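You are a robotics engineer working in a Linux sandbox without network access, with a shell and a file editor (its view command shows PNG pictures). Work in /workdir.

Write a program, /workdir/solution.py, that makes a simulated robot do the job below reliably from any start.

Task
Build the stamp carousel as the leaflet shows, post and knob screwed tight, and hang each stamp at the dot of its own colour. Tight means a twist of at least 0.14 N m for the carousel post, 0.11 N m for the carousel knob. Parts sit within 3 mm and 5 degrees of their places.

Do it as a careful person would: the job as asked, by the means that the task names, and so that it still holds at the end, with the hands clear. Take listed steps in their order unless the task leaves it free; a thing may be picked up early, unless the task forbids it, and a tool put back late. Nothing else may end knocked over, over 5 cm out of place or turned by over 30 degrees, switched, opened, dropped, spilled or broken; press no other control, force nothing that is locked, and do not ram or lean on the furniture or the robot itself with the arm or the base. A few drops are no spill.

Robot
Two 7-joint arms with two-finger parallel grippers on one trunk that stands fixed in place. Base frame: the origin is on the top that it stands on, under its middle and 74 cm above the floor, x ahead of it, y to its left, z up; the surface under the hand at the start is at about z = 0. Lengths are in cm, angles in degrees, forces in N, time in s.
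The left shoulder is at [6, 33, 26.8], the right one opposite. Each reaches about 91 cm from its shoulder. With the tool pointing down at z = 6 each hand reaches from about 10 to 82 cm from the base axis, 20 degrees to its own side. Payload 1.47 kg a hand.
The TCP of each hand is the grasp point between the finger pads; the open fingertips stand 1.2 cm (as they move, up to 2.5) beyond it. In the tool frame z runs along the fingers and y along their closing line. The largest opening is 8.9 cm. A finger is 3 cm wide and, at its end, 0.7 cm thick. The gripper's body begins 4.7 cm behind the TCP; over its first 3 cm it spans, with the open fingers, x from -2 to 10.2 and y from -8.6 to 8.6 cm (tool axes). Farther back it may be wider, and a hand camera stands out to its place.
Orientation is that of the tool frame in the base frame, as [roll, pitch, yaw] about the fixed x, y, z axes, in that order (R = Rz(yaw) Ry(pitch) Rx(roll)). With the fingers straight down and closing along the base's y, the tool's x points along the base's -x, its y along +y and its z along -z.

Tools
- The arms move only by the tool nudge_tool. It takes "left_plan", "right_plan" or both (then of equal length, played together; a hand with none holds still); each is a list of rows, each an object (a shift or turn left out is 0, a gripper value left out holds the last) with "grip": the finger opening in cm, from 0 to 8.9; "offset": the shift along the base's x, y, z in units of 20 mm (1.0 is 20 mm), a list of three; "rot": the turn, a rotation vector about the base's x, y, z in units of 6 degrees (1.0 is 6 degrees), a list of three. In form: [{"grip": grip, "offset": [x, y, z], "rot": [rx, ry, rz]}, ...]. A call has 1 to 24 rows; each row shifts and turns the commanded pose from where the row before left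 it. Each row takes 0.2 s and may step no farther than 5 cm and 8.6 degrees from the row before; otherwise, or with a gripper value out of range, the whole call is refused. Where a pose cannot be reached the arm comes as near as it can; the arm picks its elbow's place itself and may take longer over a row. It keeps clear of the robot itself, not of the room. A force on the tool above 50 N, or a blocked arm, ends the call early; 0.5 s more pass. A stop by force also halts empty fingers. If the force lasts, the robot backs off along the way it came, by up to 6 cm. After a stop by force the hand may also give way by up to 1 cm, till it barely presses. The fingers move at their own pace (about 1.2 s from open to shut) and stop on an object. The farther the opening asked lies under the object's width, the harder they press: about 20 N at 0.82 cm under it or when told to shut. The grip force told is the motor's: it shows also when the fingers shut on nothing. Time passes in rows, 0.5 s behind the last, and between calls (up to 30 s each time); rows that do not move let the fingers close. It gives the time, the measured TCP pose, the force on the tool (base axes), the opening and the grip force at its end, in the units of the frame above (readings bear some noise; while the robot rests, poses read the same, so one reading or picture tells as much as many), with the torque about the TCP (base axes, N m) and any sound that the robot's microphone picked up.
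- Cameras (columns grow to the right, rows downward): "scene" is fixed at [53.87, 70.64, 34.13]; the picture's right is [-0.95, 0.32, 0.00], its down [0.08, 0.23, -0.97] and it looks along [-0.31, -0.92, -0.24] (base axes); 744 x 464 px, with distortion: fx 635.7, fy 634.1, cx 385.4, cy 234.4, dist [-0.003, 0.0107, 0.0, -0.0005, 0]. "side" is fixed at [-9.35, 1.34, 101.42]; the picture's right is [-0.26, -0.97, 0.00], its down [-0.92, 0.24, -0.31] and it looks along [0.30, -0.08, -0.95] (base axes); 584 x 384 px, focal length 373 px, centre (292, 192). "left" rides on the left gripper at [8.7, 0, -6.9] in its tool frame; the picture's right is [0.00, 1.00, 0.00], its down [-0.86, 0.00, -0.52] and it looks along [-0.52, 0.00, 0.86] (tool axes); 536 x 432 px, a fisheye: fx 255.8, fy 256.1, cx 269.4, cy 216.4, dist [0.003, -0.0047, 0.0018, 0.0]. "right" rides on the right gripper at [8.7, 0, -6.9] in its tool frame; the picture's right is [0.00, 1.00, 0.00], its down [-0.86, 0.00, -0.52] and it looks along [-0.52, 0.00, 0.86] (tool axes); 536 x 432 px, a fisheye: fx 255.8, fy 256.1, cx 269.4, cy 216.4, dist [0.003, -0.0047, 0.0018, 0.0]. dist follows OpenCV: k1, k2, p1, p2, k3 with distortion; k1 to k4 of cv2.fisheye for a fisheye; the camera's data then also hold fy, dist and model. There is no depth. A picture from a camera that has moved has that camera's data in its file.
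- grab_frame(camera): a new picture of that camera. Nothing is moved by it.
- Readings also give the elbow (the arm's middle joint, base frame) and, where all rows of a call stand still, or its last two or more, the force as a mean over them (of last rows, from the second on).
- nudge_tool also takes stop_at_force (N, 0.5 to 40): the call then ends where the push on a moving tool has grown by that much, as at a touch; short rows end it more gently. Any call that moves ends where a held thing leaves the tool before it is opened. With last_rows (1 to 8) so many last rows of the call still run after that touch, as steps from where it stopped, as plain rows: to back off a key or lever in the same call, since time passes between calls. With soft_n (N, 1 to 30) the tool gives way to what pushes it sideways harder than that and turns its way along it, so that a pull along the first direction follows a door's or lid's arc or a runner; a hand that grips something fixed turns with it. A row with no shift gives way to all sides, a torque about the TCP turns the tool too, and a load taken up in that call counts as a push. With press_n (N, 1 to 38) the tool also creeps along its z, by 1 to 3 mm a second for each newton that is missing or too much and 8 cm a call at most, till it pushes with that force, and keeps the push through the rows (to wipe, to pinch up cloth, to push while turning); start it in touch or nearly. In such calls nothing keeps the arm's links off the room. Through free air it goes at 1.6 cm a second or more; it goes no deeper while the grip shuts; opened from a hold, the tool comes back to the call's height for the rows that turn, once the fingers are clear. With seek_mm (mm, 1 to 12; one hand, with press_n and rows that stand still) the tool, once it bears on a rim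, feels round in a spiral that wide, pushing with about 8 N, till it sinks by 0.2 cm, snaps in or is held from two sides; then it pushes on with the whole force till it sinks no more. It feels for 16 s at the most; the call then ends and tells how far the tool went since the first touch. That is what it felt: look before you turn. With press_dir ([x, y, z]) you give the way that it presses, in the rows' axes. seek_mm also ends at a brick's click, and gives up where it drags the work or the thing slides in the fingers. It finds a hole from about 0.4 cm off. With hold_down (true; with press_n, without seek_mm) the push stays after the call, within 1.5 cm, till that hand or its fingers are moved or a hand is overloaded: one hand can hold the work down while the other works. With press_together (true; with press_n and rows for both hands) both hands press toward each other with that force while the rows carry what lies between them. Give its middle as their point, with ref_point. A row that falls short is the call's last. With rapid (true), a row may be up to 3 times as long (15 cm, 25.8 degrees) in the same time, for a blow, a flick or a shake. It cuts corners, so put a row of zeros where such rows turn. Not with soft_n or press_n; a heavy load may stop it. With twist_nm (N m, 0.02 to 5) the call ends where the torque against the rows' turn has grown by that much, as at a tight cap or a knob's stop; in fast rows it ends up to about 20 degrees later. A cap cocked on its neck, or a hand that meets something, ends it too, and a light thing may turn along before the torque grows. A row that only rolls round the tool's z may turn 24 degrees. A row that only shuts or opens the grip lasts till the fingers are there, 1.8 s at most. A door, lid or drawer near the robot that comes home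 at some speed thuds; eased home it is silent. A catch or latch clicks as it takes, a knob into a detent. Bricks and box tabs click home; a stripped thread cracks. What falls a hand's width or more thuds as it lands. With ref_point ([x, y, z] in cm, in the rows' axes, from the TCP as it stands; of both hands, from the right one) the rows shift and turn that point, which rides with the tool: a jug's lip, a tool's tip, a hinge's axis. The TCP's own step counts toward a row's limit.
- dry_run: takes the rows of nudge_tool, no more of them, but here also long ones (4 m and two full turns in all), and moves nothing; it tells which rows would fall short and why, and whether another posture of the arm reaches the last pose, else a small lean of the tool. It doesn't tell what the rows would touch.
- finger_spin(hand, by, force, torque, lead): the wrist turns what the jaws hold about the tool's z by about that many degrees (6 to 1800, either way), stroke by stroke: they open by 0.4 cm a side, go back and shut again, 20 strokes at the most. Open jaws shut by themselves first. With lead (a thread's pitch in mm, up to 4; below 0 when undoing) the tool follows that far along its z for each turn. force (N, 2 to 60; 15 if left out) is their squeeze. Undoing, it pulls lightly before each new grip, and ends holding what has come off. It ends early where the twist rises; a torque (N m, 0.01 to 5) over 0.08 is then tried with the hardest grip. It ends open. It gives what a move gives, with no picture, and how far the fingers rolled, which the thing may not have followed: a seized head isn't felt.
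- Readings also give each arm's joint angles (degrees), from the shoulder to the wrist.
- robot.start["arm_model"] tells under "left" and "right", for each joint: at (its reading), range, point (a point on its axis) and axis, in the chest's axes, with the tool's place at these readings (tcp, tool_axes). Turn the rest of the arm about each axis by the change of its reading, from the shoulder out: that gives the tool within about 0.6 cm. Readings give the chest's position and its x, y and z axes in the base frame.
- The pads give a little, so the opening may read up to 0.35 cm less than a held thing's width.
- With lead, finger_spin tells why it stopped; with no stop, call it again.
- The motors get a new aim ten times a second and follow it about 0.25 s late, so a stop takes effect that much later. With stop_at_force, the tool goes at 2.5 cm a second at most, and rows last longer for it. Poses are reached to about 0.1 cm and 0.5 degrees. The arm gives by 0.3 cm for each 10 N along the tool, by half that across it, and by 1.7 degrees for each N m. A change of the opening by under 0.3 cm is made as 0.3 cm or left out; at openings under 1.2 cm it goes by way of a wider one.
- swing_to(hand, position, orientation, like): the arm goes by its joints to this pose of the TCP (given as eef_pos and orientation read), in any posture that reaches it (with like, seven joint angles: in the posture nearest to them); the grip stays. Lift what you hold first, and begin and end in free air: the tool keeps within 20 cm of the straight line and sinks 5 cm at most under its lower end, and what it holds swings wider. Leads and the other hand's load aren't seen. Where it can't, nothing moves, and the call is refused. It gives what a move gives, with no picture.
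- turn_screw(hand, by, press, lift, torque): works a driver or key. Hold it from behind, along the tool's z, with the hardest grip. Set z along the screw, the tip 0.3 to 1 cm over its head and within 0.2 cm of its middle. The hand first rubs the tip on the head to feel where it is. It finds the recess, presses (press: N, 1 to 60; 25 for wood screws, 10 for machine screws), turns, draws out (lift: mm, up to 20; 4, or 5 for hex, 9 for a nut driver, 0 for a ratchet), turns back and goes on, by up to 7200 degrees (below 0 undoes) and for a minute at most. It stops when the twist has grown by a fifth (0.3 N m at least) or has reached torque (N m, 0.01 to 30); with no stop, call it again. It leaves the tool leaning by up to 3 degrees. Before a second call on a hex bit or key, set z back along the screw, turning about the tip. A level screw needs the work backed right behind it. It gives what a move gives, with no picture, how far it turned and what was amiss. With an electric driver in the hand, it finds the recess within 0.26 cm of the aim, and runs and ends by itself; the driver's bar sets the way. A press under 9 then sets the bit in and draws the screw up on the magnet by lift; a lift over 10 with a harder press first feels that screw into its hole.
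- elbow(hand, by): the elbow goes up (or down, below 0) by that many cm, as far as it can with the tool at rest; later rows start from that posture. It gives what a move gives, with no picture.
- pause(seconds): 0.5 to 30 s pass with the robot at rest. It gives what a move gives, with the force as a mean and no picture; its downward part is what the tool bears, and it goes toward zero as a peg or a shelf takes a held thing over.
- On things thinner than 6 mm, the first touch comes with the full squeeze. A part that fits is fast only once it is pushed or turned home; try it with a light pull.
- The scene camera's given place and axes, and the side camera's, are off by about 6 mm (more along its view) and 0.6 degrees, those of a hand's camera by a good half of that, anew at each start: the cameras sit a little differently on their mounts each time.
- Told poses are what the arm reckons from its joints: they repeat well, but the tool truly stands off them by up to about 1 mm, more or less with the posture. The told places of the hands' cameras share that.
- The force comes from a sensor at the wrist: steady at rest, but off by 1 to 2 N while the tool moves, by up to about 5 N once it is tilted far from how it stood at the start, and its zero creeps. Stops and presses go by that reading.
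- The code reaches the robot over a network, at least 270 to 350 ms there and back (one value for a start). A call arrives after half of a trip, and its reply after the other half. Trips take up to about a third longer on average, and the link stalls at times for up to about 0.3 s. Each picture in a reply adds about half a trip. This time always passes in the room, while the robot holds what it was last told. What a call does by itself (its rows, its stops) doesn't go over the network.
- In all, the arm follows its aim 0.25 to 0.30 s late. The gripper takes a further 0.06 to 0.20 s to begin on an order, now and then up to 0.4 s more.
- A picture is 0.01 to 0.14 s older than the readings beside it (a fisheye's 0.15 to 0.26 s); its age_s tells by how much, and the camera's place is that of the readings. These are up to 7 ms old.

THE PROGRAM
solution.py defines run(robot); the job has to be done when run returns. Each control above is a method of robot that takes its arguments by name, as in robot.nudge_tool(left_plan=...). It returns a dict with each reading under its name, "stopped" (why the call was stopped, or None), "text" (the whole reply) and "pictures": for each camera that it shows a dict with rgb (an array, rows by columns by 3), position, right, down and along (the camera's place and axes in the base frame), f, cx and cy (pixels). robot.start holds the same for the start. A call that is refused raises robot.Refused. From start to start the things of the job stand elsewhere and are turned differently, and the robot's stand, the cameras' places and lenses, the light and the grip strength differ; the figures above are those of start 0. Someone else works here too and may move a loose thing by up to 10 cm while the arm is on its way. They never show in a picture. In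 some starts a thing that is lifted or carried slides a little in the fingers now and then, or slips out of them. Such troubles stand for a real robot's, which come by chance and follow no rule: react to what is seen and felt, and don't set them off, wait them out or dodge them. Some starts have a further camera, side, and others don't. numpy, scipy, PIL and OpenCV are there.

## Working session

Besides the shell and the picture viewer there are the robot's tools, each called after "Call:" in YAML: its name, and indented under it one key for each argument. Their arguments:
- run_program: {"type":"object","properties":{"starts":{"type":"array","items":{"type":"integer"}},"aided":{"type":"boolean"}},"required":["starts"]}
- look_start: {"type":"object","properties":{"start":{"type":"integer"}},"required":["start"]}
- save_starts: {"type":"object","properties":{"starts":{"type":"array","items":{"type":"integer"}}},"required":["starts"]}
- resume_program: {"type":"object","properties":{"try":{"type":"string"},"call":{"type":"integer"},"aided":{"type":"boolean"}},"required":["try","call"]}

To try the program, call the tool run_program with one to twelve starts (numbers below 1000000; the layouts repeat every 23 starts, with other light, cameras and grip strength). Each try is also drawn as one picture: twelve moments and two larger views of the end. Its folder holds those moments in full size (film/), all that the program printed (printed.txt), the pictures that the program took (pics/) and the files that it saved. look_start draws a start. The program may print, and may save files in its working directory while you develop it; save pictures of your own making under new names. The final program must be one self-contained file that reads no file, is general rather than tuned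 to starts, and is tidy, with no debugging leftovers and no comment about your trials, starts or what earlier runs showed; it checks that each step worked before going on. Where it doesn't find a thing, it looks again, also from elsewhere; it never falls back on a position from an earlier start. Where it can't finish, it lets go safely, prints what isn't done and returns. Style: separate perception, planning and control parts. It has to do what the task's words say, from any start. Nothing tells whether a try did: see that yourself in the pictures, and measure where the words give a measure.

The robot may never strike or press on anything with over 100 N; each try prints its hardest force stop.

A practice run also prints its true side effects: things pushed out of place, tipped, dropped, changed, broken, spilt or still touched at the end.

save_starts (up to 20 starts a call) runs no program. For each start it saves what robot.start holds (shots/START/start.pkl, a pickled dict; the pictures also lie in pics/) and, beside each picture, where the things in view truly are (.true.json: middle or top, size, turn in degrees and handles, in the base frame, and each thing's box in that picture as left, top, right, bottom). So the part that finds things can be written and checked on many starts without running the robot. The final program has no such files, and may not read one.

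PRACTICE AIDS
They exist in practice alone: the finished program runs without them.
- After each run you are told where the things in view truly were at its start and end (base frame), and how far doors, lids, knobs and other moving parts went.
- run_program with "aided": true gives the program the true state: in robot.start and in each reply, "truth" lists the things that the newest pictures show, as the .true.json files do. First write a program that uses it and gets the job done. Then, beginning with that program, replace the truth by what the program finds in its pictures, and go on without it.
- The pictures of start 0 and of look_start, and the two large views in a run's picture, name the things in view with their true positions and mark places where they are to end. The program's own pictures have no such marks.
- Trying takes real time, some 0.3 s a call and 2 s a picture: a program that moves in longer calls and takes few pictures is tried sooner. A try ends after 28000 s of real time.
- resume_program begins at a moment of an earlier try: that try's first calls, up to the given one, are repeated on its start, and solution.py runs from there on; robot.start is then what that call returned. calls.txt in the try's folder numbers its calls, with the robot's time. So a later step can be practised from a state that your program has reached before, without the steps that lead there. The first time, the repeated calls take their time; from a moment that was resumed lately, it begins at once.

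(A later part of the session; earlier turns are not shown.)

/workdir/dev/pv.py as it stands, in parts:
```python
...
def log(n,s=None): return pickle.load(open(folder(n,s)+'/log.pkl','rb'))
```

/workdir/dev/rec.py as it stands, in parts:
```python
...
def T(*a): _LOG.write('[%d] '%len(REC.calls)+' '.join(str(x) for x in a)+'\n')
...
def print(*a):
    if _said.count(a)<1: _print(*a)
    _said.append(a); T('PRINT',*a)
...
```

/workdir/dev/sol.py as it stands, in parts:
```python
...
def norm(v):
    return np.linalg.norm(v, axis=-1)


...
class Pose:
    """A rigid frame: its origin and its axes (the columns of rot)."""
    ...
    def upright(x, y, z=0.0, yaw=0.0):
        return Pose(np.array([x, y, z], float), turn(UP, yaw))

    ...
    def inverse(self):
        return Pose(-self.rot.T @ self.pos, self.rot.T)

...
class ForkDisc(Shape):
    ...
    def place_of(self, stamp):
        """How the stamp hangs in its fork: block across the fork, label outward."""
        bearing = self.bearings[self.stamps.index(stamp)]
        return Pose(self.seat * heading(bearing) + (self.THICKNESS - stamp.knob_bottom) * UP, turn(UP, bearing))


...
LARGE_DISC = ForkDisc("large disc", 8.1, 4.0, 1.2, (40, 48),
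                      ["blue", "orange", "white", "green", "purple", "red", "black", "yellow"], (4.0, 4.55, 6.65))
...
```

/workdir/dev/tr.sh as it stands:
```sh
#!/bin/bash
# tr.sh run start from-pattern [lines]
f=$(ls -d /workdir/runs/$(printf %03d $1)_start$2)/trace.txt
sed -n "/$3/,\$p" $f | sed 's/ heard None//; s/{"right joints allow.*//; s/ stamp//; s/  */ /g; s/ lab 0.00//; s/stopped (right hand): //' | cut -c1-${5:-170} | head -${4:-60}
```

```bash
cd /workdir && cat src/54_grasp.py src/60_arm.py src/62_hand.py
```

```text
def tool_rotation(camera_side, lean=0.0):
    """Fingers down with the camera toward that azimuth; a positive lean lifts the camera."""
    return turn(UP, camera_side - 180) @ turn((0, 1, 0), lean) @ TOOL_DOWN


def view_options(point, distance, sides, lean):
    """Tool poses that have the point in the middle of the picture, from one of the sides or near it."""
    sight = CAMERA_AT + distance * turn((0, -1, 0), CAMERA_LEAN) @ UP
    return [(abs(aside) / 30 + abs(tip) / 15, [Pose(point - rot @ sight, rot)], None)
            for side in sides for aside in (0, -25, 25, -50, 50) for tip in (0, 15)
            for rot in [tool_rotation(side + aside, lean + tip)]]


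@dataclass(frozen=True, eq=False)
class Grasp:
    """A way to hold a part: the tool's pose in the part's frame, and the shifts that then bring the part clear."""
    pose: Pose
    width: float
    spare: float = SPARE
    slant: float = 1.0
    cost: float = 0.0
    exit: tuple = ()

    @property
    def opening(self):
        return self.width + self.spare

    def approach(self, thing):
        """Tool poses from above the neighbours, where the camera sees the thing, in to the grasp."""
        grip = thing.pose @ self.pose
        way_in, top = unit(grip.axis * (self.slant, self.slant, 1)), max(thing.hull[:, 2].max() + 3.5, 9.5)
        back = (top - grip((0, 0, fingertip(self.opening)))[2]) / max(-way_in[2], 0.3)
        return [grip.shifted(-min(back, 10.0) * way_in), grip]

    def path(self, thing):
        above, grip = self.approach(thing)
        return [above, grip, *(grip.shifted(shift) for shift in self.exit)]


def grasp_at(thing, handle, side, lean, slant, cost):
    """The grasp by a handle, kept above its floor; side and lean are in the part's frame."""
    rot, up = tool_rotation(side, lean), thing.pose.rot[2]
    up = unit(up - (up @ rot[:, 1]) * rot[:, 1])
    edge, depth = handle.on_pads
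    pose = Pose(handle.height * UP - rot @ (-edge * up @ rot[:, 0], 0, depth), rot)
    corners = pose([(x, y * (handle.width / 2 + 1), fingertip(handle.width)) for x in (-1.5, 1.5) for y in (-1, 1)])
    too_low = max(0.3 - thing.pose(corners)[:, 2].min(), thing.stands * (handle.floor - corners[:, 2].min()), 0)
    return Grasp(pose.shifted(too_low * up), handle.width, handle.spare, slant, cost)


def grasps(thing, handle):
    """The ways to take a thing by a handle. One that lies is best taken aslant, so that it can be stood up."""
    if thing.stands:
        half = 1 / 60 if thing.shape in DISC_OF else 0
        return [grasp_at(thing, handle, side, lean, slant,
                         abs(lean - handle.leans[0]) / 15 + half * abs(wrap(side, 180)))
                for side, lean, slant in itertools.product(handle.sides, handle.leans, handle.slants)]
    return [grasp_at(thing, handle, side, lean, slant,
                     max(abs(lean), 180 - tool.tilt) / 15 + 8 * abs(tool.rot[2, 1]) + 1 - slant)
            for side, lean, slant in itertools.product(handle.sides, range(-180, 180, 15), (1.0, 0.0))
            for tool in [thing.pose @ Pose(np.zeros(3), tool_rotation(side, lean))]
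            if tool.tilt > 115 and abs(tool.rot[2, 1]) < 0.3]


def exits(thing, bench, obstacles):
    """Shifts that bring a thing clear: out of its fork, or straight up, or else first to a side."""
    def room(points):
        return np.minimum.reduce([obstacles.to_things(points), obstacles.to_room(points), obstacles.to_robot(points)])

    def leeway(shifts):
        way = np.array([pose(thing.hull) for pose, _ in walk([UPRIGHT, *map(Pose, shifts)], 0.4)])
        return min((room(way) - room(thing.hull).clip(None, 0.3)).min() + 0.15, room(way[-1]).min() - 0.3)

    if thing.shape in bench.mounted:
        route = hanging_routes(bench, thing.shape)[0]
        return [tuple(pose.pos - route[2].pos + UP for pose in route[2::-1])]
    rise, away = max(8.0 - thing.hull[:, 2].min(), 1.0), azimuth(thing.middle - bench.seat(POST).pos)
    upward = [((rise + more) * UP,) for more in (0, 6, 12)]
    sideways = [(first * UP, first * UP + aside, max(rise, first) * UP + aside)
                for side in heading(away + np.array([0, 45, -45, 90, -90, 135, -135, 180]))
                for aside in (5 * side, 9 * side) for first in (3, 0.8, 0.3)]
    free = [shifts for shifts in upward + sideways if leeway(shifts) > 0]
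    return free or [max(upward + sideways, key=leeway)]


# A route is a list of poses of the held part: the first is where it is measured, the last its place.

BESIDE = {POST: 6.5, LARGE_DISC: 9.2, SPACER: 2.1, SMALL_DISC: 0.0, KNOB: 2.6}


def stack_routes(bench, shape):
    """Down over the foot's stud or the post, from beside it so that the camera sees the tip."""
    seat = bench.seat(shape)
    places = [seat @ Pose.upright(0, 0, yaw=yaw) for yaw in ([0] if shape is SMALL_DISC else range(0, 360, 20))]
    return [[place.shifted((TIP[shape] + rise - SEAT[shape]) * UP) for rise in (3.2, 2.6)] + [place]
            for place in places]


def hanging_routes(bench, stamp):
    """Down outside the fork, in along its slot, and round so far that the two discs line up."""
    disc, seat = DISC_OF[stamp], bench.seat(stamp)
    seat = Pose.upright(*seat.pos, seat.yaw)
    outside = seat.shifted((disc.reach - disc.seat + 1.7) * seat.rot[:, 0] + UP)
    lag = wrap(bench.seat(disc).yaw - bench.things[disc].pose.yaw) if disc is SMALL_DISC else 0.0
    place = seat.turned(turn(UP, np.clip(lag, -20, 20)), bench.things[disc].pose.pos)
    return [[outside.shifted(4.0 * UP), outside, seat.shifted(UP), place.shifted(UP), place]]


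def free_spots(bench, obstacles, near, radius, away_from, count=3):
    """Places on the table with that much room, away from the carousel and some other points, and near one."""
    points = grid(np.arange(14, 47, 2.0), bench.room.walls[0].point[1] + np.arange(10, 72, 2.0)).reshape(-1, 3)
    room = np.minimum.reduce([obstacles.to_things(points + 1.5 * UP), obstacles.to_room(points) - 3,
                              obstacles.to_robot(points + 5 * UP) - 5,
                              *(norm(points - point) - 12 for point in (bench.seat(POST).pos, *away_from))])
    cramped = (radius + 6 - room).clip(0) + (22 - norm(points - RIGHT_FLANGE)).clip(0) / 3
    cost, spots = np.where(room > radius + 1, cramped + norm(points - near) / 25, np.inf), []
    while len(spots) < count and np.isfinite(cost).any():
        spots.append(points[cost.argmin()])
        cost[norm(points - spots[-1]) < 7] = np.inf
    return spots


def table_routes(spots, shape, rests):
    """Down onto one of the spots, to rest there in one of the given ways."""
    spins = range(0, 360, 180 if shape.period else 90)
    rests = [rest @ Pose.upright(0, 0, yaw=spin) for rest in rests for spin in (spins if rest.tilt else [0])]
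    centred = [rest.shifted(-rest(shape.height / 2 * UP) * (1, 1, 0)) for rest in rests]
    return [[place.shifted(8.0 * UP), place] for spot in spots for rest in centred
            for yaw in range(0, 360, 45) for place in [Pose.upright(*spot, yaw) @ rest]]


def tool_path(route, hold, shape):
    """The tool's poses along a route, given the held part's pose in the tool's frame."""
    path = [pose @ hold.inverse() for pose in route]
    if shape in SEAT and len(route) > 2:
        path[0] = path[0].shifted(-BESIDE[shape] * heading(path[0].yaw))
    return path


def route_is_free(route, shape, obstacles):
    points = np.array([pose(shape.hull) for pose, _ in walk(route, 1.0)])
    return min(obstacles.to_things(points).min(), obstacles.to_room(points).min()) > 0.4


def plan_place(planner, shape, hold, routes, now, enough=4):
    """Choices for bringing a held part to its place; the tag is the number of the route."""
    return planner.choices([(0.0, tool_path(route, hold, shape), k) for k, route in enumerate(routes)], now, enough)


def plan_pick(planner, thing, handle, ways_clear, routes, now):
    """Choices for taking a thing so that it can then go along one of the routes; the tag is the grasp."""
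    def can_follow(grasp):
        return any(planner.tool_clearance(tool_path(route, grasp.pose.inverse(), thing.shape)) > 0 for route in routes)

    def with_exit(grasp):
        whole = (replace(grasp, exit=shifts, cost=grasp.cost + len(shifts) - 1) for shifts in ways_clear)
        return next((grasp for grasp in whole if planner.tool_clearance(grasp.path(thing)) > 0), None)

    open_grasps = [grasp for grasp in grasps(thing, handle) if planner.tool_clearance(grasp.path(thing)) > 0]
    options = [(grasp.cost, grasp.path(thing), grasp) for grasp in map(with_exit, filter(can_follow, open_grasps)) if grasp]
    while choices := planner.choices(options, now):
        onward = {}
        for _, posture, grasp in choices:
            if grasp not in onward:
                onward[grasp] = plan_place(planner, thing.shape, grasp.pose.inverse(), routes, posture, 1)
        good = [(cost + onward[grasp][0][0], posture, grasp) for cost, posture, grasp in choices if onward[grasp]]
        yield from sorted(good, key=lambda choice: choice[0])
        options = [option for option in options if option[2] not in onward]
# =============================================================================
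# Control
# =============================================================================

class Dropped(Trouble):
    """The held part left the fingers."""


class Arm:
    """One arm: its latest readings, the pose that it was last told, and its plain moves."""
    ROW_SHIFT, ROW_TURN, MOST_ROWS = 2.0, 6.0, 24

    def __init__(self, robot, side):
        self.robot, self.side, self.reading = robot, side, robot.start
        self.chain = Chain(robot.start["arm_model"][side], np.array(robot.start["chest position"], float))
        self.aim = self.pose
        self.held_width, self.shunned = None, []

    def _read(self, name):
        return np.array(self.reading[f"{self.side}_{name}"], float)

    @property
    def pose(self):
        angles = Rotation.from_euler("xyz", self._read("orientation"), degrees=True)
        return Pose(self._read("eef_pos"), angles.as_matrix())

    @property
    def joints(self):
        return self._read("joint angles")

    @property
    def gap(self):
        return round(float(self._read("finger_gap")), 1)

    @property
    def force(self):
        return self._read("contact_force")

    @property
    def moment(self):
        return self._read("moment")

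    def spheres(self, hand=True):
        tool = hand_spheres(self.gap)
        links, centres = self.chain.bodies(self.joints, tool)
        links = np.column_stack([links[0], self.chain.spheres[:, 3]])
        if not hand:
            return links[self.chain.sphere_link < 6]
        return np.vstack([links, np.column_stack([centres[0], tool[:, 3]])])

    def _call(self, control, **arguments):
        """Run one control and return why it stopped, or an empty string."""
        self.reading = getattr(self.robot, control)(**arguments)
        stopped = self.reading["stopped"] or ""
        if self.held_width and (self.gap < self.held_width - 0.6 or "left the tool" in stopped):
            self.held_width, self.aim = None, self.pose
            raise Dropped("the part slipped out of the fingers")
        return stopped

    def _rows(self, rows, **options):
        return self._call("nudge_tool", **{f"{self.side}_plan": rows}, **options)

    def swing(self, posture, splits=3):
        """Go to the posture by the joints and tell whether the robot would; a refused swing is cut in two."""
        start, goal = self.joints, self.chain.pose(posture)
        angles = Rotation.from_matrix(goal.rot).as_euler("xyz", degrees=True)
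        try:
            stopped = self._call("swing_to", hand=self.side, position=goal.pos.tolist(),
                                 orientation=angles.tolist(), like=posture.tolist())
        except self.robot.Refused:
            return splits > 0 and self.swing((start + posture) / 2, splits - 1) and self.swing(posture, splits - 1)
        self.aim = self.pose if stopped else goal
        if stopped and "left the tool" not in stopped:
            raise Trouble(f"a swing ended early: {stopped}")
        return not stopped or self.swing(posture, splits)

    def move(self, goal, step=1.5, touch=None):
        """Go straight to the goal. With touch, stop at that force and tell whether it was felt."""
        start = self.aim
        shift, rotation = goal.pos - start.pos, rotvec(goal.rot @ start.rot.T)
        count = int(max(1, np.ceil(norm(shift) / step), np.ceil(norm(rotation) / self.ROW_TURN)))
        if count > self.MOST_ROWS:
            return self.move(start.toward(goal, 0.5), step, touch) or self.move(goal, step, touch)
        row = {"offset": (shift / count / self.ROW_SHIFT).tolist(), "rot": (rotation / count / self.ROW_TURN).tolist()}
        stopped = self._rows([row] * count, **({"stop_at_force": touch} if touch else {}))
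        self.aim = self.pose if stopped else goal
        if "left the tool" in stopped:
            return self.move(goal, step, touch)
        if "as was asked" in stopped:
            self.aim = start.toward(goal, np.clip((self.pose.pos - start.pos) @ shift / (shift @ shift + 1e-9), 0, 1))
        elif stopped or pose_distance(self.pose, goal) > 1.0:
            self.aim = self.pose
            self.shunned += [] if "passed its limit" in stopped else [goal]
            raise Trouble(f"a move ended early: {stopped or 'it fell short'}")
        return bool(stopped)

    def settle(self, goal, tolerance=0.05):
        """Go to the goal, and take out what is left between it and the tool's pose."""
        self.move(goal)
        for _ in range(2):
            if norm(goal.pos - self.pose.pos) > tolerance:
                self.move(self.aim.shifted(goal.pos - self.pose.pos))

    def seek(self, force):
        """Press down, feeling round for a hole, till the held part sinks no more."""
        self._rows([{}] * 2, press_n=force, press_dir=[0, 0, -1], seek_mm=3)
        self.aim = self.pose

    def spin(self, angle, lead, torque):
        """Screw down what stands between the fingers. Tells whether it came to its seat, and at that torque."""
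        stopped = self._call("finger_spin", hand=self.side, by=angle, lead=lead, torque=torque)
        self.aim = self.pose
        return bool(stopped) or self.reading["fingers rolled"] < angle / 3, "rose to the torque" in stopped

    def open(self, gap):
        self.held_width = None
        if abs(gap - self.gap) > 0.25:
            self._rows([{"grip": gap}])

    def shut(self):
        """Shut the fingers and return the width of what they hold."""
        self._rows([{"grip": 0.0}])
        return self.gap

    def frame(self):
        return self.robot.grab_frame(camera=self.side)["pictures"][self.side]

    def rest(self, seconds=0.5):
        self._call("pause", seconds=seconds)
class NoWay(Trouble):
    """The arm has no free way to do what is asked."""


class Missing(Trouble):
    """Something is not where it was last seen."""


class Hopeless(Trouble):
    """Trying again at once would not help."""


class Hand:
    """An arm with its camera and what it holds, moving among the things on the bench."""

    def __init__(self, arm, other, bench):
        self.arm, self.other, self.bench = arm, other, bench
        self.mount, self.rng = Mount(), np.random.default_rng(0)
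        self._load, self.way_out = None, []

    @property
    def load(self):
        """What the fingers hold, in the tool's frame."""
        return self._load if self.arm.held_width else None

    def obstacles(self, ignoring=()):
        return Obstacles(self.bench, np.vstack([fixtures(), self.other.spheres()]), ignoring)

    def planner(self, gap=None, ignoring=(), loaded=False, ease=0.0):
        tool = hand_spheres(gap or self.arm.gap)
        if loaded and self.load:
            tool = np.vstack([tool, np.pad(self.load.hull, ((0, 0), (0, 1)), constant_values=0.4)])
        return Planner(self.arm.chain, self.obstacles(ignoring), tool, self.rng, ease, self.arm.shunned)

    def withdraw(self):
        """Back out of close quarters."""
        while self.way_out:
            self.arm.move(self.way_out.pop(), step=1.0)

    def go(self, choices):
        """Swing to the first of the choices that there is a way to, and return its tag. For a grasp, open first."""
        self.withdraw()
        failed = []
        for _, posture, tag in choices:
            if len(failed) > 5:
                break
            if sum(joint_distance(posture, other) < 40 for other in failed) < 2:
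                gap = tag.opening if isinstance(tag, Grasp) else None
                way = self.planner(gap, loaded=True).way(self.arm.joints, posture)
                if way and gap:
                    self.arm.open(gap)
                if way and all(self.arm.swing(stop) for stop in way):
                    return tag
                failed.append(posture)
        raise NoWay("the arm has no free way there")

    def park(self):
        """Go high up on this hand's own side of the table."""
        self.withdraw()
        y = 50.0 if self.arm.side == "left" else self.bench.room.walls[0].point[1] + 15
        options = [(inward / 5, [Pose(np.array([x, y - np.sign(y) * inward, 38.0]), tool_rotation(side))], None)
                   for x, inward, side in itertools.product((30, 36), (0, 12), (180, 225, 135))]
        self.go(self.planner(loaded=True).choices(options, self.arm.joints))

    def look(self):
        """Take a picture; what the hand holds is measured in it."""
        self.arm.rest()
        body = np.vstack([fixtures(), self.other.spheres(), self.arm.spheres(hand=False)])
        picture = Picture(self.arm.frame(), self.arm.pose, self.arm.gap, self.mount, body)
        if self.load:
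            self._load = fit_in_hand(self.load, picture)
            picture.load = [self.load.at(picture.tool @ self.load.pose)]
        return picture

    def view(self, point, distance, sides, lean=5.0):
        """Look at a point from one of the sides."""
        self.withdraw()
        self.go(self.planner(loaded=True).choices(view_options(point, distance, sides, lean), self.arm.joints, 2))
        return self.look()

    def peek(self):
        """If there is room, take a picture from a little aside, where the hand hides other things, and come back."""
        here = self.arm.aim
        sides = heading(here.yaw + np.array([90, -90, 135, -135, 180, 45, -45]))
        there, room = self.planner(loaded=True, ease=0.4).roomiest(
            here, [here.shifted(5.5 * side + 3.0 * UP) for side in sides], self.arm.joints)
        if room < 0:
            return []
        self.arm.move(there)
        picture = self.look()
        self.arm.move(here)
        return [picture]

    def close_on(self, thing, grasp):
        """Go in from above and shut the fingers on the thing."""
        above, grip = grasp.approach(thing)
        self.way_out = [above]
        self.arm.move(above.toward(grip, 0.25))
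        if self.arm.move(grip, step=0.5, touch=6.0):
            raise Missing(f"the fingers met something on their way to the {thing.shape.name}")
        if abs(self.arm.shut() - grasp.width) > 0.45:
            self.arm.open(grasp.opening)
            raise Missing(f"the fingers did not find the {thing.shape.name}")

    def take(self, thing, grasp):
        """Grip a thing and bring it clear; if it is stuck, leave it."""
        self.close_on(thing, grasp)
        grip = self.arm.aim
        self.bench.forget(thing.shape)
        self._load, self.arm.held_width = thing.at(grasp.pose.inverse()), self.arm.gap
        for shift in grasp.exit:
            self.way_out = [grip.shifted(shift + 3 * UP)]
            if self.arm.move(grip.shifted(shift), 1.0, 9.0) and self.arm.move(grip.shifted(shift), 0.3, 9.0):
                self.arm.move(grip, 0.3, 6.0)
                self.release(self.held())
                raise Missing(f"the {thing.shape.name} is stuck")
        self.way_out = []

    def bring(self, pose, step=1.5, touch=None):
        """Move the held part straight to the pose; with touch, tell whether it met something."""
        return self.arm.move(pose @ self.load.pose.inverse(), step, touch)

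    def held(self):
        return self.load.at(self.arm.pose @ self.load.pose)

    def lower(self, height, step):
        """Let the held part down to that height, and tell whether it met something on the way."""
        drop = (self.arm.aim @ self.load.pose).pos[2] - height
        return drop > 0 and self.arm.move(self.arm.aim.shifted(-drop * UP), step, 4.0)

    def is_caught(self):
        """Rock the held part just clear of what it rests on, and feel whether it is held from both sides."""
        middle, pushes = self.arm.aim.shifted(0.05 * UP), []
        side = unit(middle.rot[:, 1] * (1, 1, 0))
        self.arm.move(middle)
        for shift in (0.18, -0.18):
            self.arm.move(middle.shifted(shift * side))
            self.arm.rest()
            pushes.append(self.arm.force @ side)
        self.arm.move(middle)
        return pushes[1] - pushes[0] > 1.5

    def release(self, thing, mounted=False):
        """Let go of the held part, which now rests as the given thing."""
        grasp = Grasp(thing.pose.inverse() @ self.arm.aim, self.arm.gap)
        ways_out = [replace(grasp, slant=slant).approach(thing)[0] for slant in (1.0, 0.4, 0.0)]
        planner = self.planner(grasp.opening, [thing.shape], ease=0.7)
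        self.way_out = [planner.roomiest(self.arm.aim, ways_out, self.arm.joints)[0]]
        self.bench.put(thing, mounted)
        self.arm.open(grasp.opening)
```

```bash
cd /workdir/dev && cat judge.py t_rad.py && python3 t_rad.py 33/17 33/22 33/23
```

```text
"judge.py run: final state from the last truth in each aided log"
from pv import *
import re
for d in sorted(glob.glob('/workdir/runs/%03d_start*'%int(sys.argv[1])),key=lambda d:int(d.split('start')[1])):
    L=pickle.load(open(d+'/log.pkl','rb')); T={}
    for _,_,c in L['calls']:
        for t in c.get('truth') or []: T[t['name']]=t
    worst=[0,0,'','']
    for disc,nm in ((LARGE_DISC,'large fork disc'),(SMALL_DISC,'small fork disc')):
        D=Pose.upright(*T[nm]['centre'][:2],T[nm]['centre'][2]-1.1,T[nm]['yaw'])
        for st in disc.stamps:
            t=T[st.name.replace(' ',' knob ')]; p=D@disc.place_of(st); e=norm((p(st.height/2*UP)-t['centre'])[:2]); a=max(abs(wrap(t['yaw']-90-p.yaw)),t['tilt'])
            if e>worst[0]: worst[0]=e; worst[2]=st.name[:5]
            if a>worst[1]: worst[1]=a; worst[3]=st.name[:5]
    tr=open(d+'/trace.txt').read()
    print(d.split('/')[-1],'%.2f %s %.0f %s'%(worst[0],worst[2],worst[1],worst[3]),'discs %d'%wrap(T['small fork disc']['yaw']-T['large fork disc']['yaw']),'wrench',re.findall(r'wrench \S+ (\S+)',tr)[-2:],len(re.findall('wrench',tr)),'spins',[(int(c['fingers rolled']),(c['stopped'] or '')[-7:]) for n,_,c in L['calls'] if n=='finger_spin' and (c['stopped'] or c['fingers rolled']<890)],set(re.findall(r'up to \d+ N|limit at \d+|crack',tr)))
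from pv import *
R=[]
for a in sys.argv[1:]:
    n,s=map(int,a.split('/')); L=log(n,s); T={}
    for _,_,c in L['calls']:
        for t in c.get('truth') or []: T[t['name']]=t
    th=state_at(L,10**9)[0]; row=[]
    for disc,nm in ((LARGE_DISC,'large fork disc'),(SMALL_DISC,'small fork disc')):
        D=Pose.upright(*T[nm]['centre'][:2],0,T[nm]['yaw'])
        for st in disc.stamps:
            t=T[st.name.replace(' ',' knob ')]; e=(D@disc.place_of(st)).inverse()(t['centre'])
            m=(th[disc].pose@disc.place_of(st)).inverse()@th[st].pose
            row.append((e[0],e[1],m(st.height/2*UP)[0],wrap(t['yaw']-90-(D@disc.place_of(st)).yaw),m.yaw))
    row=np.array(row); R.append(row); print(a,np.round(row[:,0]*100).astype(int))
R=np.vstack(R); print('true rad',R[:,0].mean(),R[:,0].std(),'tang',R[:,1].std(),'meas-true',(R[:,2]-R[:,0]).mean(),(R[:,2]-R[:,0]).std(),'yaw',R[:,3].std(),(R[:,4]-R[:,3]).std())
33/17 [-11 -14 -10  14  28   5   8  -8  -2  -2   7   8]
33/22 [ -9   8  -5 -11  27 -11  -9 -11   8  -6   8   8]
33/23 [ -8 -13  -9  -5  -9 -13 -10 -13  10  18  -1 -10]
true rad -0.012106478510869791 0.11264178125815771 tang 0.07925729127509203 meas-true -0.0061359816382959825 0.04744087368818447 yaw 1.2282050538574563 0.6439358196642219
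```

```bash
cd /workdir; cat dev/rec.py; cat dev/pv.py
```

```text
import sys, pickle, time, traceback, io
_LOG=open('trace.txt','w',buffering=1)
def T(*a): _LOG.write('[%d] '%len(REC.calls)+' '.join(str(x) for x in a)+'\n')
_print=print
_said=[]
def print(*a):
    if _said.count(a)<1: _print(*a)
    _said.append(a); T('PRINT',*a)
np.set_printoptions(precision=2,suppress=True,linewidth=200)
LIMIT=1500
class Recorder:
    def __init__(s, robot):
        s._r=robot; s.start=robot.start; s.Refused=robot.Refused; s.calls=[]; s.notes=[]
    def __getattr__(s,name):
        f=getattr(s._r,name)
        def call(**kw):
            if len(s.calls)>LIMIT: raise RuntimeError('call budget')
            try: r=f(**kw)
            except s.Refused as e:
                s.calls.append((name,kw,{'refused':str(e)})); T('REFUSED',name,str(e)[:120]); raise
            c={k:v for k,v in r.items() if k not in('pictures','text')}; c['pictures']={k:{a:b for a,b in v.items() if a!='rgb'} for k,v in r.get('pictures',{}).items()}
            s.calls.append((name,kw,c))
            if name=='swing_to' and not r.get('stopped') and np.abs(np.array(r[kw['hand']+'_joint angles'])-kw['like']).max()>15: T('DEVIATED',np.round(kw['like']),r[kw['hand']+'_joint angles'])
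            if name=='finger_spin' and not r.get('stopped') and r['fingers rolled']<870: T('SPINTEXT',r['text'][-260:].replace('\n',' / '))
            if r.get('stopped') or r.get('heard') or name=='finger_spin' or 'seek_mm' in kw:
                T('  ~',name,'seek' if 'seek_mm' in kw else '',(r.get('stopped') or '')[:70],'heard',r.get('heard'),r.get('right_eef_pos'),r.get('right_contact_force'),{k:v for k,v in c.items() if not k.startswith(('left_','right_','chest','pictures','stopped','truth','heard','right joints','clock'))})
            return r
        return call
    def save(s): pickle.dump(dict(start=s.start,calls=s.calls,notes=s.notes),open('log.pkl','wb'))
def _spy(cls,name,after=None,before=None):
    f=getattr(cls,name)
    def g(self,*a,**k):
        pre=before(self,*a,**k) if before else None
        r=f(self,*a,**k)
        if after: after(self,r,pre,*a,**k)
        return r
    setattr(cls,name,g)
def _P(p): return '%s y%.1f t%.1f'%(p.pos,p.yaw,p.tilt)
def _note(kind,t): REC.notes.append((len(REC.calls),kind,t.shape.name,t.pose.pos,t.pose.rot))
def _refit(self,r,pre,shape,pics):
    t=self.things[shape]
    if len(pics)<3 or not r: T('refit',shape.name,r,'d',t.pose.pos-pre.pose.pos,'yaw %.1f tilt %.1f sup %.2f paint %.2f lab %.2f'%(wrap(t.pose.yaw-pre.pose.yaw),t.pose.tilt,t.support,paint_match(t,pics,self.others(shape)),t.label)); _note('refit',t)
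def _mounted(self,r,pre,shape,pics,*a):
    if shape not in self.things: return
    t=self.things[shape]; d=self.seat(shape).inverse()@t.pose
    T('mounted',shape.name,r,'rel',d(shape.height/2*UP)-shape.height/2*UP,rotvec(d.rot),'sup %.2f paint %.2f'%(t.support,paint_match(t,pics,self.others(shape)))); _note('mounted',t)
_was=lambda self,shape,*a: self.things.get(shape)
_spy(Bench,'refit',_refit,_was); _spy(Bench,'refit_mounted',_mounted,_was)
def _car(self,r,pre,pics,disc=None):
    d=disc or next((d for d in (SMALL_DISC,LARGE_DISC) if d in self.mounted),None)
    if d: _refit(self,r,pre[d],d,pics)
_spy(Bench,'refit_carousel',_car,lambda self,*a: dict(self.things))
_spy(Bench,'take_stock',lambda self,r,pre,*a: (T('stock: missing',[s.name for s in KIT if s not in self.things],'lying',[t.shape.name for t in self.others() if not t.stands],'changed',[(t.shape.name,_P(t.pose)) for t in self.others() if pre and (t.shape not in pre or pose_distance(t.pose,pre[t.shape].pose)>.5)],'leaflet %.1f'%self.room.leaflet.point[0]),[_note('stock',t) for t in self.others()]),lambda self,*a: dict(self.things))
def _looked(self,pic,pre):
    if self.load:
        d=self.load.pose@pre.pose.inverse(); g=np.array([0,0,PAD_DEPTH])
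        T('inhand',self.load.shape.name,'d',d(g)-g,rotvec(d.rot),'sup %.2f'%self.load.support); _note('hand',pic.load[0])
_spy(Hand,'look',_looked,lambda self: self.load)
_spy(Hand,'take',None,lambda self,t,g: T('take',t.shape.name,_P(t.pose),'side %.0f lean %.0f w %.1f exit %d'%(g.pose.yaw,np.degrees(np.arctan2(g.pose.rot[2,0],-g.pose.rot[2,2])),g.width,len(g.exit))))
_spy(Hand,'release',None,lambda self,t,mounted=False: T('release',t.shape.name,'off',self.held().pose.pos-t.pose.pos,'F',self.arm.force))
_spy(Hand,'lower',lambda self,r,pre,h,st: r and T('lower %.2f'%(self.held().pose.pos[2]-SEAT[self.load.shape]),'xy',(self.held().pose.pos-self.bench.seat(self.load.shape).pos)[:2],'F',self.arm.force))
_spy(Hand,'is_caught',lambda self,r,pre: T('caught',r,[c['right_contact_force'] for n,k,c in REC.calls[-5:] if n=='pause']))
_spy(Builder,'work_with',None,lambda self,h: h is not self.hand and T('work with',h.arm.side))
def _state(b): return dict(bench=b.bench,mount=b.hand.mount,load=b.hand.load,way_out=b.hand.way_out,tight=b.tight,stale=b.stale,aim=b.arm.aim,held=b.arm.held_width)
def _attempt(self,what,*a):
    T('=====',what,'cpu %.0f clock %s'%(time.process_time(),self.arm.reading.get('clock')))
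    st=_state(self); st['bench']=dict(vars(self.bench)); st['mount']=self.right.mount.error
    for k in('mount','aim'): st[k]=(st[k].pos,st[k].rot)
    b=st['bench']; st['bench']=dict(things={s.name:(t.pose.pos,t.pose.rot,t.label) for s,t in b['things'].items()},mounted=[s.name for s in b['mounted']],walls=[(w.point,w.facing) for w in b['room'].walls],leaflet=(b['room'].leaflet.point,b['room'].leaflet.facing),clutter=b['clutter'] and vars(b['clutter']))
    st['load']=st['load'] and (st['load'].shape.name,st['load'].pose.pos,st['load'].pose.rot); st['way_out']=[(p.pos,p.rot) for p in st['way_out']]; st['tight']=[s.name for s in st['tight']]
    REC.notes.append((len(REC.calls),'state',what,st))
_spy(Builder,'attempt',None,_attempt)
_rest=Arm.rest
def _rest2(self,*a):
    fr=sys._getframe(1); w=fr.f_code.co_name=='wrench'
    if w: before=fr.f_locals['twist']()
    _rest(self,*a)
    if w: T('  wrench %.3f %.3f F'%(before,fr.f_locals['twist']()),self.force-fr.f_locals['idle_force'])
Arm.rest=_rest2
_run=run
def run(robot):
    global REC
    REC=r=Recorder(robot); t=time.process_time()
    try: _run(r)
    except RuntimeError as e: print(e)
    finally: r.save(); print('cpu %.0f s, calls %d'%(time.process_time()-t,len(r.calls)))
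import sys; sys.path.insert(0,'/workdir/dev')
import pickle,glob,os,time
from cam import hs,vs,truth,start
from sol import *
np.set_printoptions(precision=2,suppress=True,linewidth=200)
class Fake:
    def __init__(s,start): s.start=start
def folder(n,s=None): return sorted(glob.glob(f'/workdir/runs/{n:03d}_start{"*" if s is None else s}'))[0]
def load(d,mount=None,first=True,only=None):
    "pictures of a run; each has .call"
    L=pickle.load(open(d+'/log.pkl','rb')); S=L['start']; mount=mount or Mount()
    r,l=Arm(Fake(S),'right'),Arm(Fake(S),'left'); mast=np.vstack([beads(*c,2.0) for c in MAST_CAPSULES])
    files=[f for f in sorted(glob.glob(d+'/pics/*_right.png'),key=lambda f:int(os.path.basename(f).split('_')[0])) if int(os.path.basename(f).split('_')[0])>0]
    out=[]; k=0
    def add(data,i):
        p=Picture(data,r.pose,r.gap,mount,np.vstack([mast,l.spheres(),r.spheres(False)])); p.call=i; out.append(p)
    if first and 'right' in S.get('pictures',{}): add(S['pictures']['right'],0)
    for i,(name,kw,c) in enumerate(L['calls'],1):
        if 'right_eef_pos' in c: r.reading=l.reading=c
        if 'right' in c.get('pictures',{}):
            if only is None or only(i): add(dict(c['pictures']['right'],rgb=cv2.imread(files[k])[...,::-1]),i)
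            k+=1
    return out,L
def bgr(pic,gain=170): return np.clip(pic.rgb[...,::-1]*gain,0,255).astype(np.uint8)
def draw(pic,things,others=(),zoom=4,size=None,at=None,gain=170,text=None):
    im=bgr(pic,gain)
    tr=[Trace(t,pic,[o for o in list(things)+list(others) if o is not t],3) for t in things]
    px=np.vstack([t.pixels for t in tr]+[np.zeros((0,2))])
    if size is None: c=pic.size/2; size=pic.size
    else: c=pic.project(np.array(at,float)) if at is not None else (px.min(0)+px.max(0))/2 if len(px) else pic.size/2
    size=np.broadcast_to(size,2); o=np.round(c-size/2)
    M=np.array([[zoom,0,-o[0]*zoom],[0,zoom,-o[1]*zoom]],float)
    im=cv2.warpAffine(im,M,tuple(int(a*zoom) for a in size),flags=cv2.INTER_CUBIC)
    for t in tr:
        if not len(t.points): continue
        off,w=t.edges(.8)
        for p,k in zip(t.pixels,w): cv2.circle(im,tuple(int(v) for v in (p-o)*zoom*8),9 if zoom>2 else 5,(0,255,0) if k>.4 else (0,0,255),-1,cv2.LINE_AA,3)
    if text is not None: cv2.putText(im,str(text),(4,16),0,.55,(0,255,255),2)
    return im
def sheet(ims,n,name='a'): cv2.imwrite(f'/workdir/v/{name}.png',vs([hs(ims[i:i+n]) for i in range(0,len(ims),n)]))
def true_things(s):
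    out={}
    for n,t in truth(s).items():
        x,y,_=t['centre']; z=t['foot_top_z'][0]; c=n.split()[0]
        if 'stamp' in n: out[c]=Thing(next(x for x in DISC_OF if x.name.startswith(c)),Pose.upright(x,y,z,t['yaw']-90))
        else:
            sh={'carousel':FOOT,'spacer':SPACER,'large':LARGE_DISC,'small':SMALL_DISC}[c]; out[sh.name]=Thing(sh,Pose.upright(x,y,z,t['yaw']))
    return out
SETS=[(19,s) for s in (0,1,2,3,4,5,6,7,8,9,11)]+[(18,15),(18,18)]
def calibrated(n,s):
    m=Mount(); a,b,c=pickle.load(open('/workdir/dev/cal.pkl','rb'))[s]; m.error=Pose(a,b); P,L=load(folder(n,s),m)
    return P,{k:Thing(t.shape,Pose(*c[k])) for k,t in true_things(s).items()}
BY={s.name:s for s in KIT}
def state_at(L,call):
    "things known at a call (from notes)"
    things={}; mounted=set(); mount=Mount(); st=None
    for n in L['notes']:
        if n[0]>call: break
        if n[1]=='state':
            st=n[3]; things={BY[k]:Thing(BY[k],Pose(p,r),0,l) for k,(p,r,l) in st['bench']['things'].items()}; mount.error=Pose(*st['mount']); mounted={BY[k] for k in st['bench']['mounted']}
        elif n[1] in('refit','mounted','stock'): things[BY[n[2]]]=Thing(BY[n[2]],Pose(n[3],n[4]))
    return things,mounted,mount,st
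def run_pics(n,s=None,calls=None):
    d=folder(n,s); L=pickle.load(open(d+'/log.pkl','rb')); mount=state_at(L,10**9)[2]
    P,L=load(d,mount,False,(lambda i:i in calls) if calls else None)
    for p in P:
        p.load=[Thing(BY[n[2]],Pose(n[3],n[4])) for n in L['notes'] if n[0]==p.call and n[1]=='hand']
    return P,L
def restore(L,call):
    "a Builder (no robot) as it was after that call"
    things,mounted,mount,st=state_at(L,call); b=Builder(Fake(L['start'])); B=b.bench; s=st['bench']
    B.things,B.mounted,B.calibrated=things,mounted,True
    B.room=Room(tuple(Line(*w) for w in s['walls']),Line(*s['leaflet']))
    if s['clutter']: B.clutter=Clutter.__new__(Clutter); vars(B.clutter).update(s['clutter'])
    b.hand=b.right; b.hand.mount.error=mount.error; b.stale=False
    c=next(c for _,_,c in L['calls'][call-1::-1] if 'right_eef_pos' in c); b.arm.reading=b.left.arm.reading=c; b.arm.aim=b.arm.pose
    return b
def log(n,s=None): return pickle.load(open(folder(n,s)+'/log.pkl','rb'))
```

```bash
cd /workdir && dev/tr.sh 33 17 "purple|inspect" 40 170; echo; dev/tr.sh 33 22 "purple|inspect" 40 170
```

```text
(no output)
```

```bash
cd /workdir && cat dev/tr.sh; grep -E "purple|inspect" runs/033_start17/trace.txt | cut -c1-170; echo; grep -E "purple|inspect" runs/033_start22/trace.txt | cut -c1-170
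```

```text
#!/bin/bash
# tr.sh run start from-pattern [lines]
f=$(ls -d /workdir/runs/$(printf %03d $1)_start$2)/trace.txt
sed -n "/$3/,\$p" $f | sed 's/ heard None//; s/{"right joints allow.*//; s/ stamp//; s/  */ /g; s/ lab 0.00//; s/stopped (right hand): //' | cut -c1-${5:-170} | head -${4:-60}
[102] ===== inspect the discs cpu 41 clock 317.2
[141] ===== hang the purple stamp cpu 45 clock 384.4
[145] refit purple stamp True d [-0.04  0.02  0.  ] yaw -0.7 tilt 0.0 sup 0.69 paint 1.05 lab 0.54
[149] refit purple stamp True d [ 0.17 -0.16  0.  ] yaw -0.3 tilt 0.0 sup 0.71 paint 1.06 lab 0.94
[149] take purple stamp [ 20.39 -27.42   0.  ] y149.4 t0.0 side -45 lean -40 w 2.2 exit 1
[156] inhand purple stamp d [-0.05  0.02 -0.06] [-0.67  1.54 -0.8 ] sup 0.53
[159] release purple stamp off [-0.05  0.1   0.05] F [0.3 0.  0.3]
[163] mounted purple stamp True rel [0.16 0.05 0.  ] [-0.17  0.39 -0.31] sup 0.67 paint 1.03
[303] ===== inspect the discs cpu 67 clock 689.6
[322] mounted purple stamp True rel [ 0.21 -0.04  0.01] [ 0.37  0.27 -0.75] sup 0.60 paint 0.92
[445] ===== inspect the discs cpu 77 clock 1094.2
[465] mounted purple stamp True rel [ 0.21 -0.08  0.  ] [-0.42 -0.16 -0.19] sup 0.63 paint 0.89
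[551] ===== inspect the discs cpu 89 clock 1292.3
[576] mounted purple stamp True rel [ 0.19 -0.05  0.  ] [-0.75 -0.19 -0.21] sup 0.63 paint 0.84

[190] ===== inspect the discs cpu 94 clock 535.0
[227] ===== hang the purple stamp cpu 97 clock 604.4
[231] refit purple stamp True d [-0.19 -0.01  0.  ] yaw -0.9 tilt 0.0 sup 0.70 paint 0.97 lab 3.49
[231] take purple stamp [ 13.83 -20.28   0.  ] y-32.7 t0.0 side 15 lean -40 w 2.2 exit 1
[239] inhand purple stamp d [-0.04  0.04 -0.05] [0.32 0.72 0.49] sup 0.67
[242] release purple stamp off [ 0.05 -0.02 -0.02] F [ 0.  -0.2  0.1]
[246] mounted purple stamp True rel [ 0.08 -0.03  0.01] [-0.16  0.5   0.69] sup 0.73 paint 0.98
[362] ===== inspect the discs cpu 117 clock 877.3
[382] mounted purple stamp True rel [ 0.16 -0.01  0.02] [-0.1  -0.1   1.02] sup 0.66 paint 0.92
[486] ===== inspect the discs cpu 138 clock 1299.8
[507] mounted purple stamp True rel [ 0.19  0.05 -0.  ] [-0.1   0.15  0.37] sup 0.65 paint 0.84
[602] ===== inspect the discs cpu 152 clock 1514.7
[626] mounted purple stamp True rel [0.21 0.01 0.01] [0.52 0.59 0.62] sup 0.62 paint 0.91
```

```bash
cd /workdir/dev && cat > t_hist.py <<'E'
from pv import *
for a in sys.argv[1:]:
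    n,s=map(int,a.split('/')); L=log(n,s); T={}; H={}
    marks=[(x[0],x[2]) for x in L['notes'] if x[1]=='state']
    ends={c:w for (c,_),(_,w) in zip(marks[1:],marks)}
    print(a,' '*20,' '.join('%7s'%st.name[:5] for st in LARGE_DISC.stamps))
    for i,(_,_,c) in enumerate(L['calls'],1):
        for t in c.get('truth') or []: T[t['name']]=t
        if i in ends and 'large fork disc' in T and T['large fork disc']['centre'][2]>8:
            nm='large fork disc'; D=Pose.upright(*T[nm]['centre'][:2],0,T[nm]['yaw']); row=[]
            for st in LARGE_DISC.stamps:
                t=T[st.name.replace(' ',' knob ')]; e=(D@LARGE_DISC.place_of(st)).inverse()(t['centre'])
                row.append('%3d,%3d'%(e[0]*100,e[1]*100) if norm(e[:2])<1 else '   .   ')
            print('%-26s'%ends[i][:26],' '.join(row),T[nm]['centre'],T[nm]['yaw'],T[nm]['tilt'])
E
python3 t_hist.py 33/17 33/22
```

```text
33/17                        blue    orang   white   green   purpl   red s   black   yello
put the large disc on         .       .       .       .       .       .       .       .    [36.4, -16.1, 8.7] -80.0 0
inspect the discs             .       .       .       .       .       .       .       .    [36.4, -16.1, 8.7] -80.0 0
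hang the blue stamp        -13, -1    .       .       .       .       .       .       .    [36.4, -16.1, 8.7] -80.0 0
hang the purple stamp      -13, -1    .       .       .     27,  1    .       .       .    [36.4, -16.1, 8.7] -80.0 0
hang the white stamp       -13,-12    .     -9,  7    .     17, -8    .       .       .    [36.4, -16.1, 8.7] -79.0 0
hang the black stamp       -11, -2    .     -9,  7    .     17, -8    .    -11, -2    .    [36.4, -16.1, 8.7] -79.0 0
hang the orange stamp      -11, -2   1, -4  -9,  7    .     17, -8    .    -11, -2    .    [36.4, -16.1, 8.7] -79.0 0
hang the red stamp         -11, -2   1, -4  -9,  7    .     17, -8 -12, -2 -11, -2    .    [36.4, -16.1, 8.7] -79.0 0
hang the green stamp       -11, -2   1, -4  -9,  7  15, -7  17, -8 -12, -2 -11, -2    .    [36.4, -16.1, 8.7] -79.0 0
hang the yellow stamp      -11, -2  -4,  3  -9,  7   9,  0  17, -8 -12, -2 -11, -2 -12, -2 [36.4, -16.1, 8.7] -79.0 0
inspect the discs          -11, -2  -4,  3  -9,  7   9,  0  17, -8 -12, -2 -11, -2 -12, -2 [36.4, -16.1, 8.7] -79.0 0
put the spacer on          -11, -2  -4,  3  -9,  7   9,  0  17, -8 -12, -2 -11, -2 -12, -2 [36.4, -16.1, 8.7] -79.0 0
put the small disc on      -11, -2  -4,  3  -9,  7   9,  0  17, -8 -12, -2 -11, -2 -12, -2 [36.4, -16.1, 8.7] -79.0 0
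put the knob on             -9,  7 -12, -2 -11, -2   9,  0  17, -8  -6,-10   9,  3   4,  9 [36.5, -16.0, 8.7] -79.0 0
screw the knob tight       -11,  5 -14, 12 -10, 15  14, 10  28, -7   5,-10   8, -6  -7,  4 [36.5, -16.1, 8.7] -86.0 0
inspect the discs          -11,  5 -14, 12 -10, 15  14, 10  28, -7   5,-10   8, -6  -7,  4 [36.5, -16.1, 8.7] -86.0 0
hang the teal stamp        -11,  5 -14, 12 -10, 15  14, 10  28, -7   5,-10   8, -6  -7,  4 [36.5, -16.1, 8.7] -86.0 0
hang the grey stamp        -11,  5 -14, 12 -10, 15  14, 10  28, -7   5,-10   8, -6  -7,  4 [36.5, -16.1, 8.7] -86.0 0
hang the brown stamp       -11,  5 -14, 12 -10, 15  14, 10  28, -7   5,-10   8, -6  -7,  4 [36.5, -16.1, 8.7] -86.0 0
hang the pink stamp        -11,  5 -14, 12 -10, 15  14, 10  28, -7   5,-10   8, -6  -7,  4 [36.5, -16.1, 8.7] -86.0 0
put a part down            -11,  5 -14, 12 -10, 15  14, 10  28, -7   5,-10   8, -6  -7,  4 [36.5, -16.1, 8.7] -86.0 0
33/22                        blue    orang   white   green   purpl   red s   black   yello
put the large disc on         .       .       .       .       .       .       .       .    [31.1, -7.9, 8.7] -60.0 0
inspect the discs             .       .       .       .       .       .       .       .    [31.1, -7.9, 8.7] -60.0 0
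hang the blue stamp          0, -7    .       .       .       .       .       .       .    [31.1, -7.9, 8.7] -60.0 0
hang the purple stamp        0, -7    .       .       .     14, -4    .       .       .    [31.1, -7.9, 8.7] -60.0 0
hang the white stamp         0, -7    .    -13,-11    .     14, -4    .       .       .    [31.1, -7.9, 8.7] -60.0 0
hang the black stamp         0, -7    .    -13,-11    .     14, -4    .     14, -4    .    [31.1, -7.9, 8.7] -60.0 0
hang the orange stamp        0, -7   9,  1 -13,-11    .     14, -4    .     14, -4    .    [31.1, -7.9, 8.7] -60.0 0
hang the red stamp          -8, -2   9,  1  -8, -2    .     22, -9 -10, -3   0, -7    .    [31.1, -8.0, 8.7] -60.0 0
hang the green stamp        -8, -2   9,  1  -8, -2 -10, -3  22, -9 -10, -3   0, -7    .    [31.1, -8.0, 8.7] -60.0 0
hang the yellow stamp       -8, -2   9,  1  -8, -2 -10, -3  22, -9 -10, -3   0, -7 -10, -3 [31.1, -8.0, 8.7] -60.0 0
inspect the discs           -8, -2   9,  1  -8, -2 -10, -3  22, -9 -10, -3   0, -7 -10, -3 [31.1, -8.0, 8.7] -60.0 0
put the spacer on          -15, 13   4,  9  -6,  8  -5,  6  19, -7 -15,  4  -8,-14 -15,  4 [31.1, -7.9, 8.7] -59.0 0
put the small disc on      -15, 13   4,  9  -6,  8  -5,  6  19, -7 -15,  4  -8,-14 -15,  4 [31.1, -7.9, 8.7] -59.0 0
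put the knob on            -15, 13   4,  9  -6,  8  -5,  6  19, -7 -15,  4  -8,-14 -15,  4 [31.1, -7.9, 8.7] -59.0 0
screw the knob tight        -8,  8   7,  4  -4, -4 -11, -1  26, -9 -11, -1  -9,-13 -11, -1 [31.1, -7.9, 8.7] -63.0 0
inspect the discs           -8,  8   7,  4  -4, -4 -11, -1  26, -9 -11, -1  -9,-13 -11, -1 [31.1, -7.9, 8.7] -63.0 0
hang the teal stamp         -8,  8   7,  4  -4, -4 -11, -1  26, -9 -11, -1  -9,-13 -11, -1 [31.1, -7.9, 8.7] -63.0 0
hang the grey stamp         -8,  8   7,  4  -4, -4 -11, -1  26, -9 -11, -1  -9,-13 -11, -1 [31.1, -7.9, 8.7] -63.0 0
hang the brown stamp        -8,  8   7,  4  -4, -4 -11, -1  26, -9 -11, -1  -9,-13 -11, -1 [31.1, -7.9, 8.7] -63.0 0
hang the pink stamp         -8,  8   7,  4  -4, -4 -11, -1  26, -9 -11, -1  -9,-13 -11, -1 [31.1, -7.9, 8.7] -63.0 0
put a part down             -8,  8   7,  4  -4, -4 -11, -1  26, -9 -11, -1  -9,-13 -11, -1 [31.1, -7.9, 8.7] -63.0 0
```

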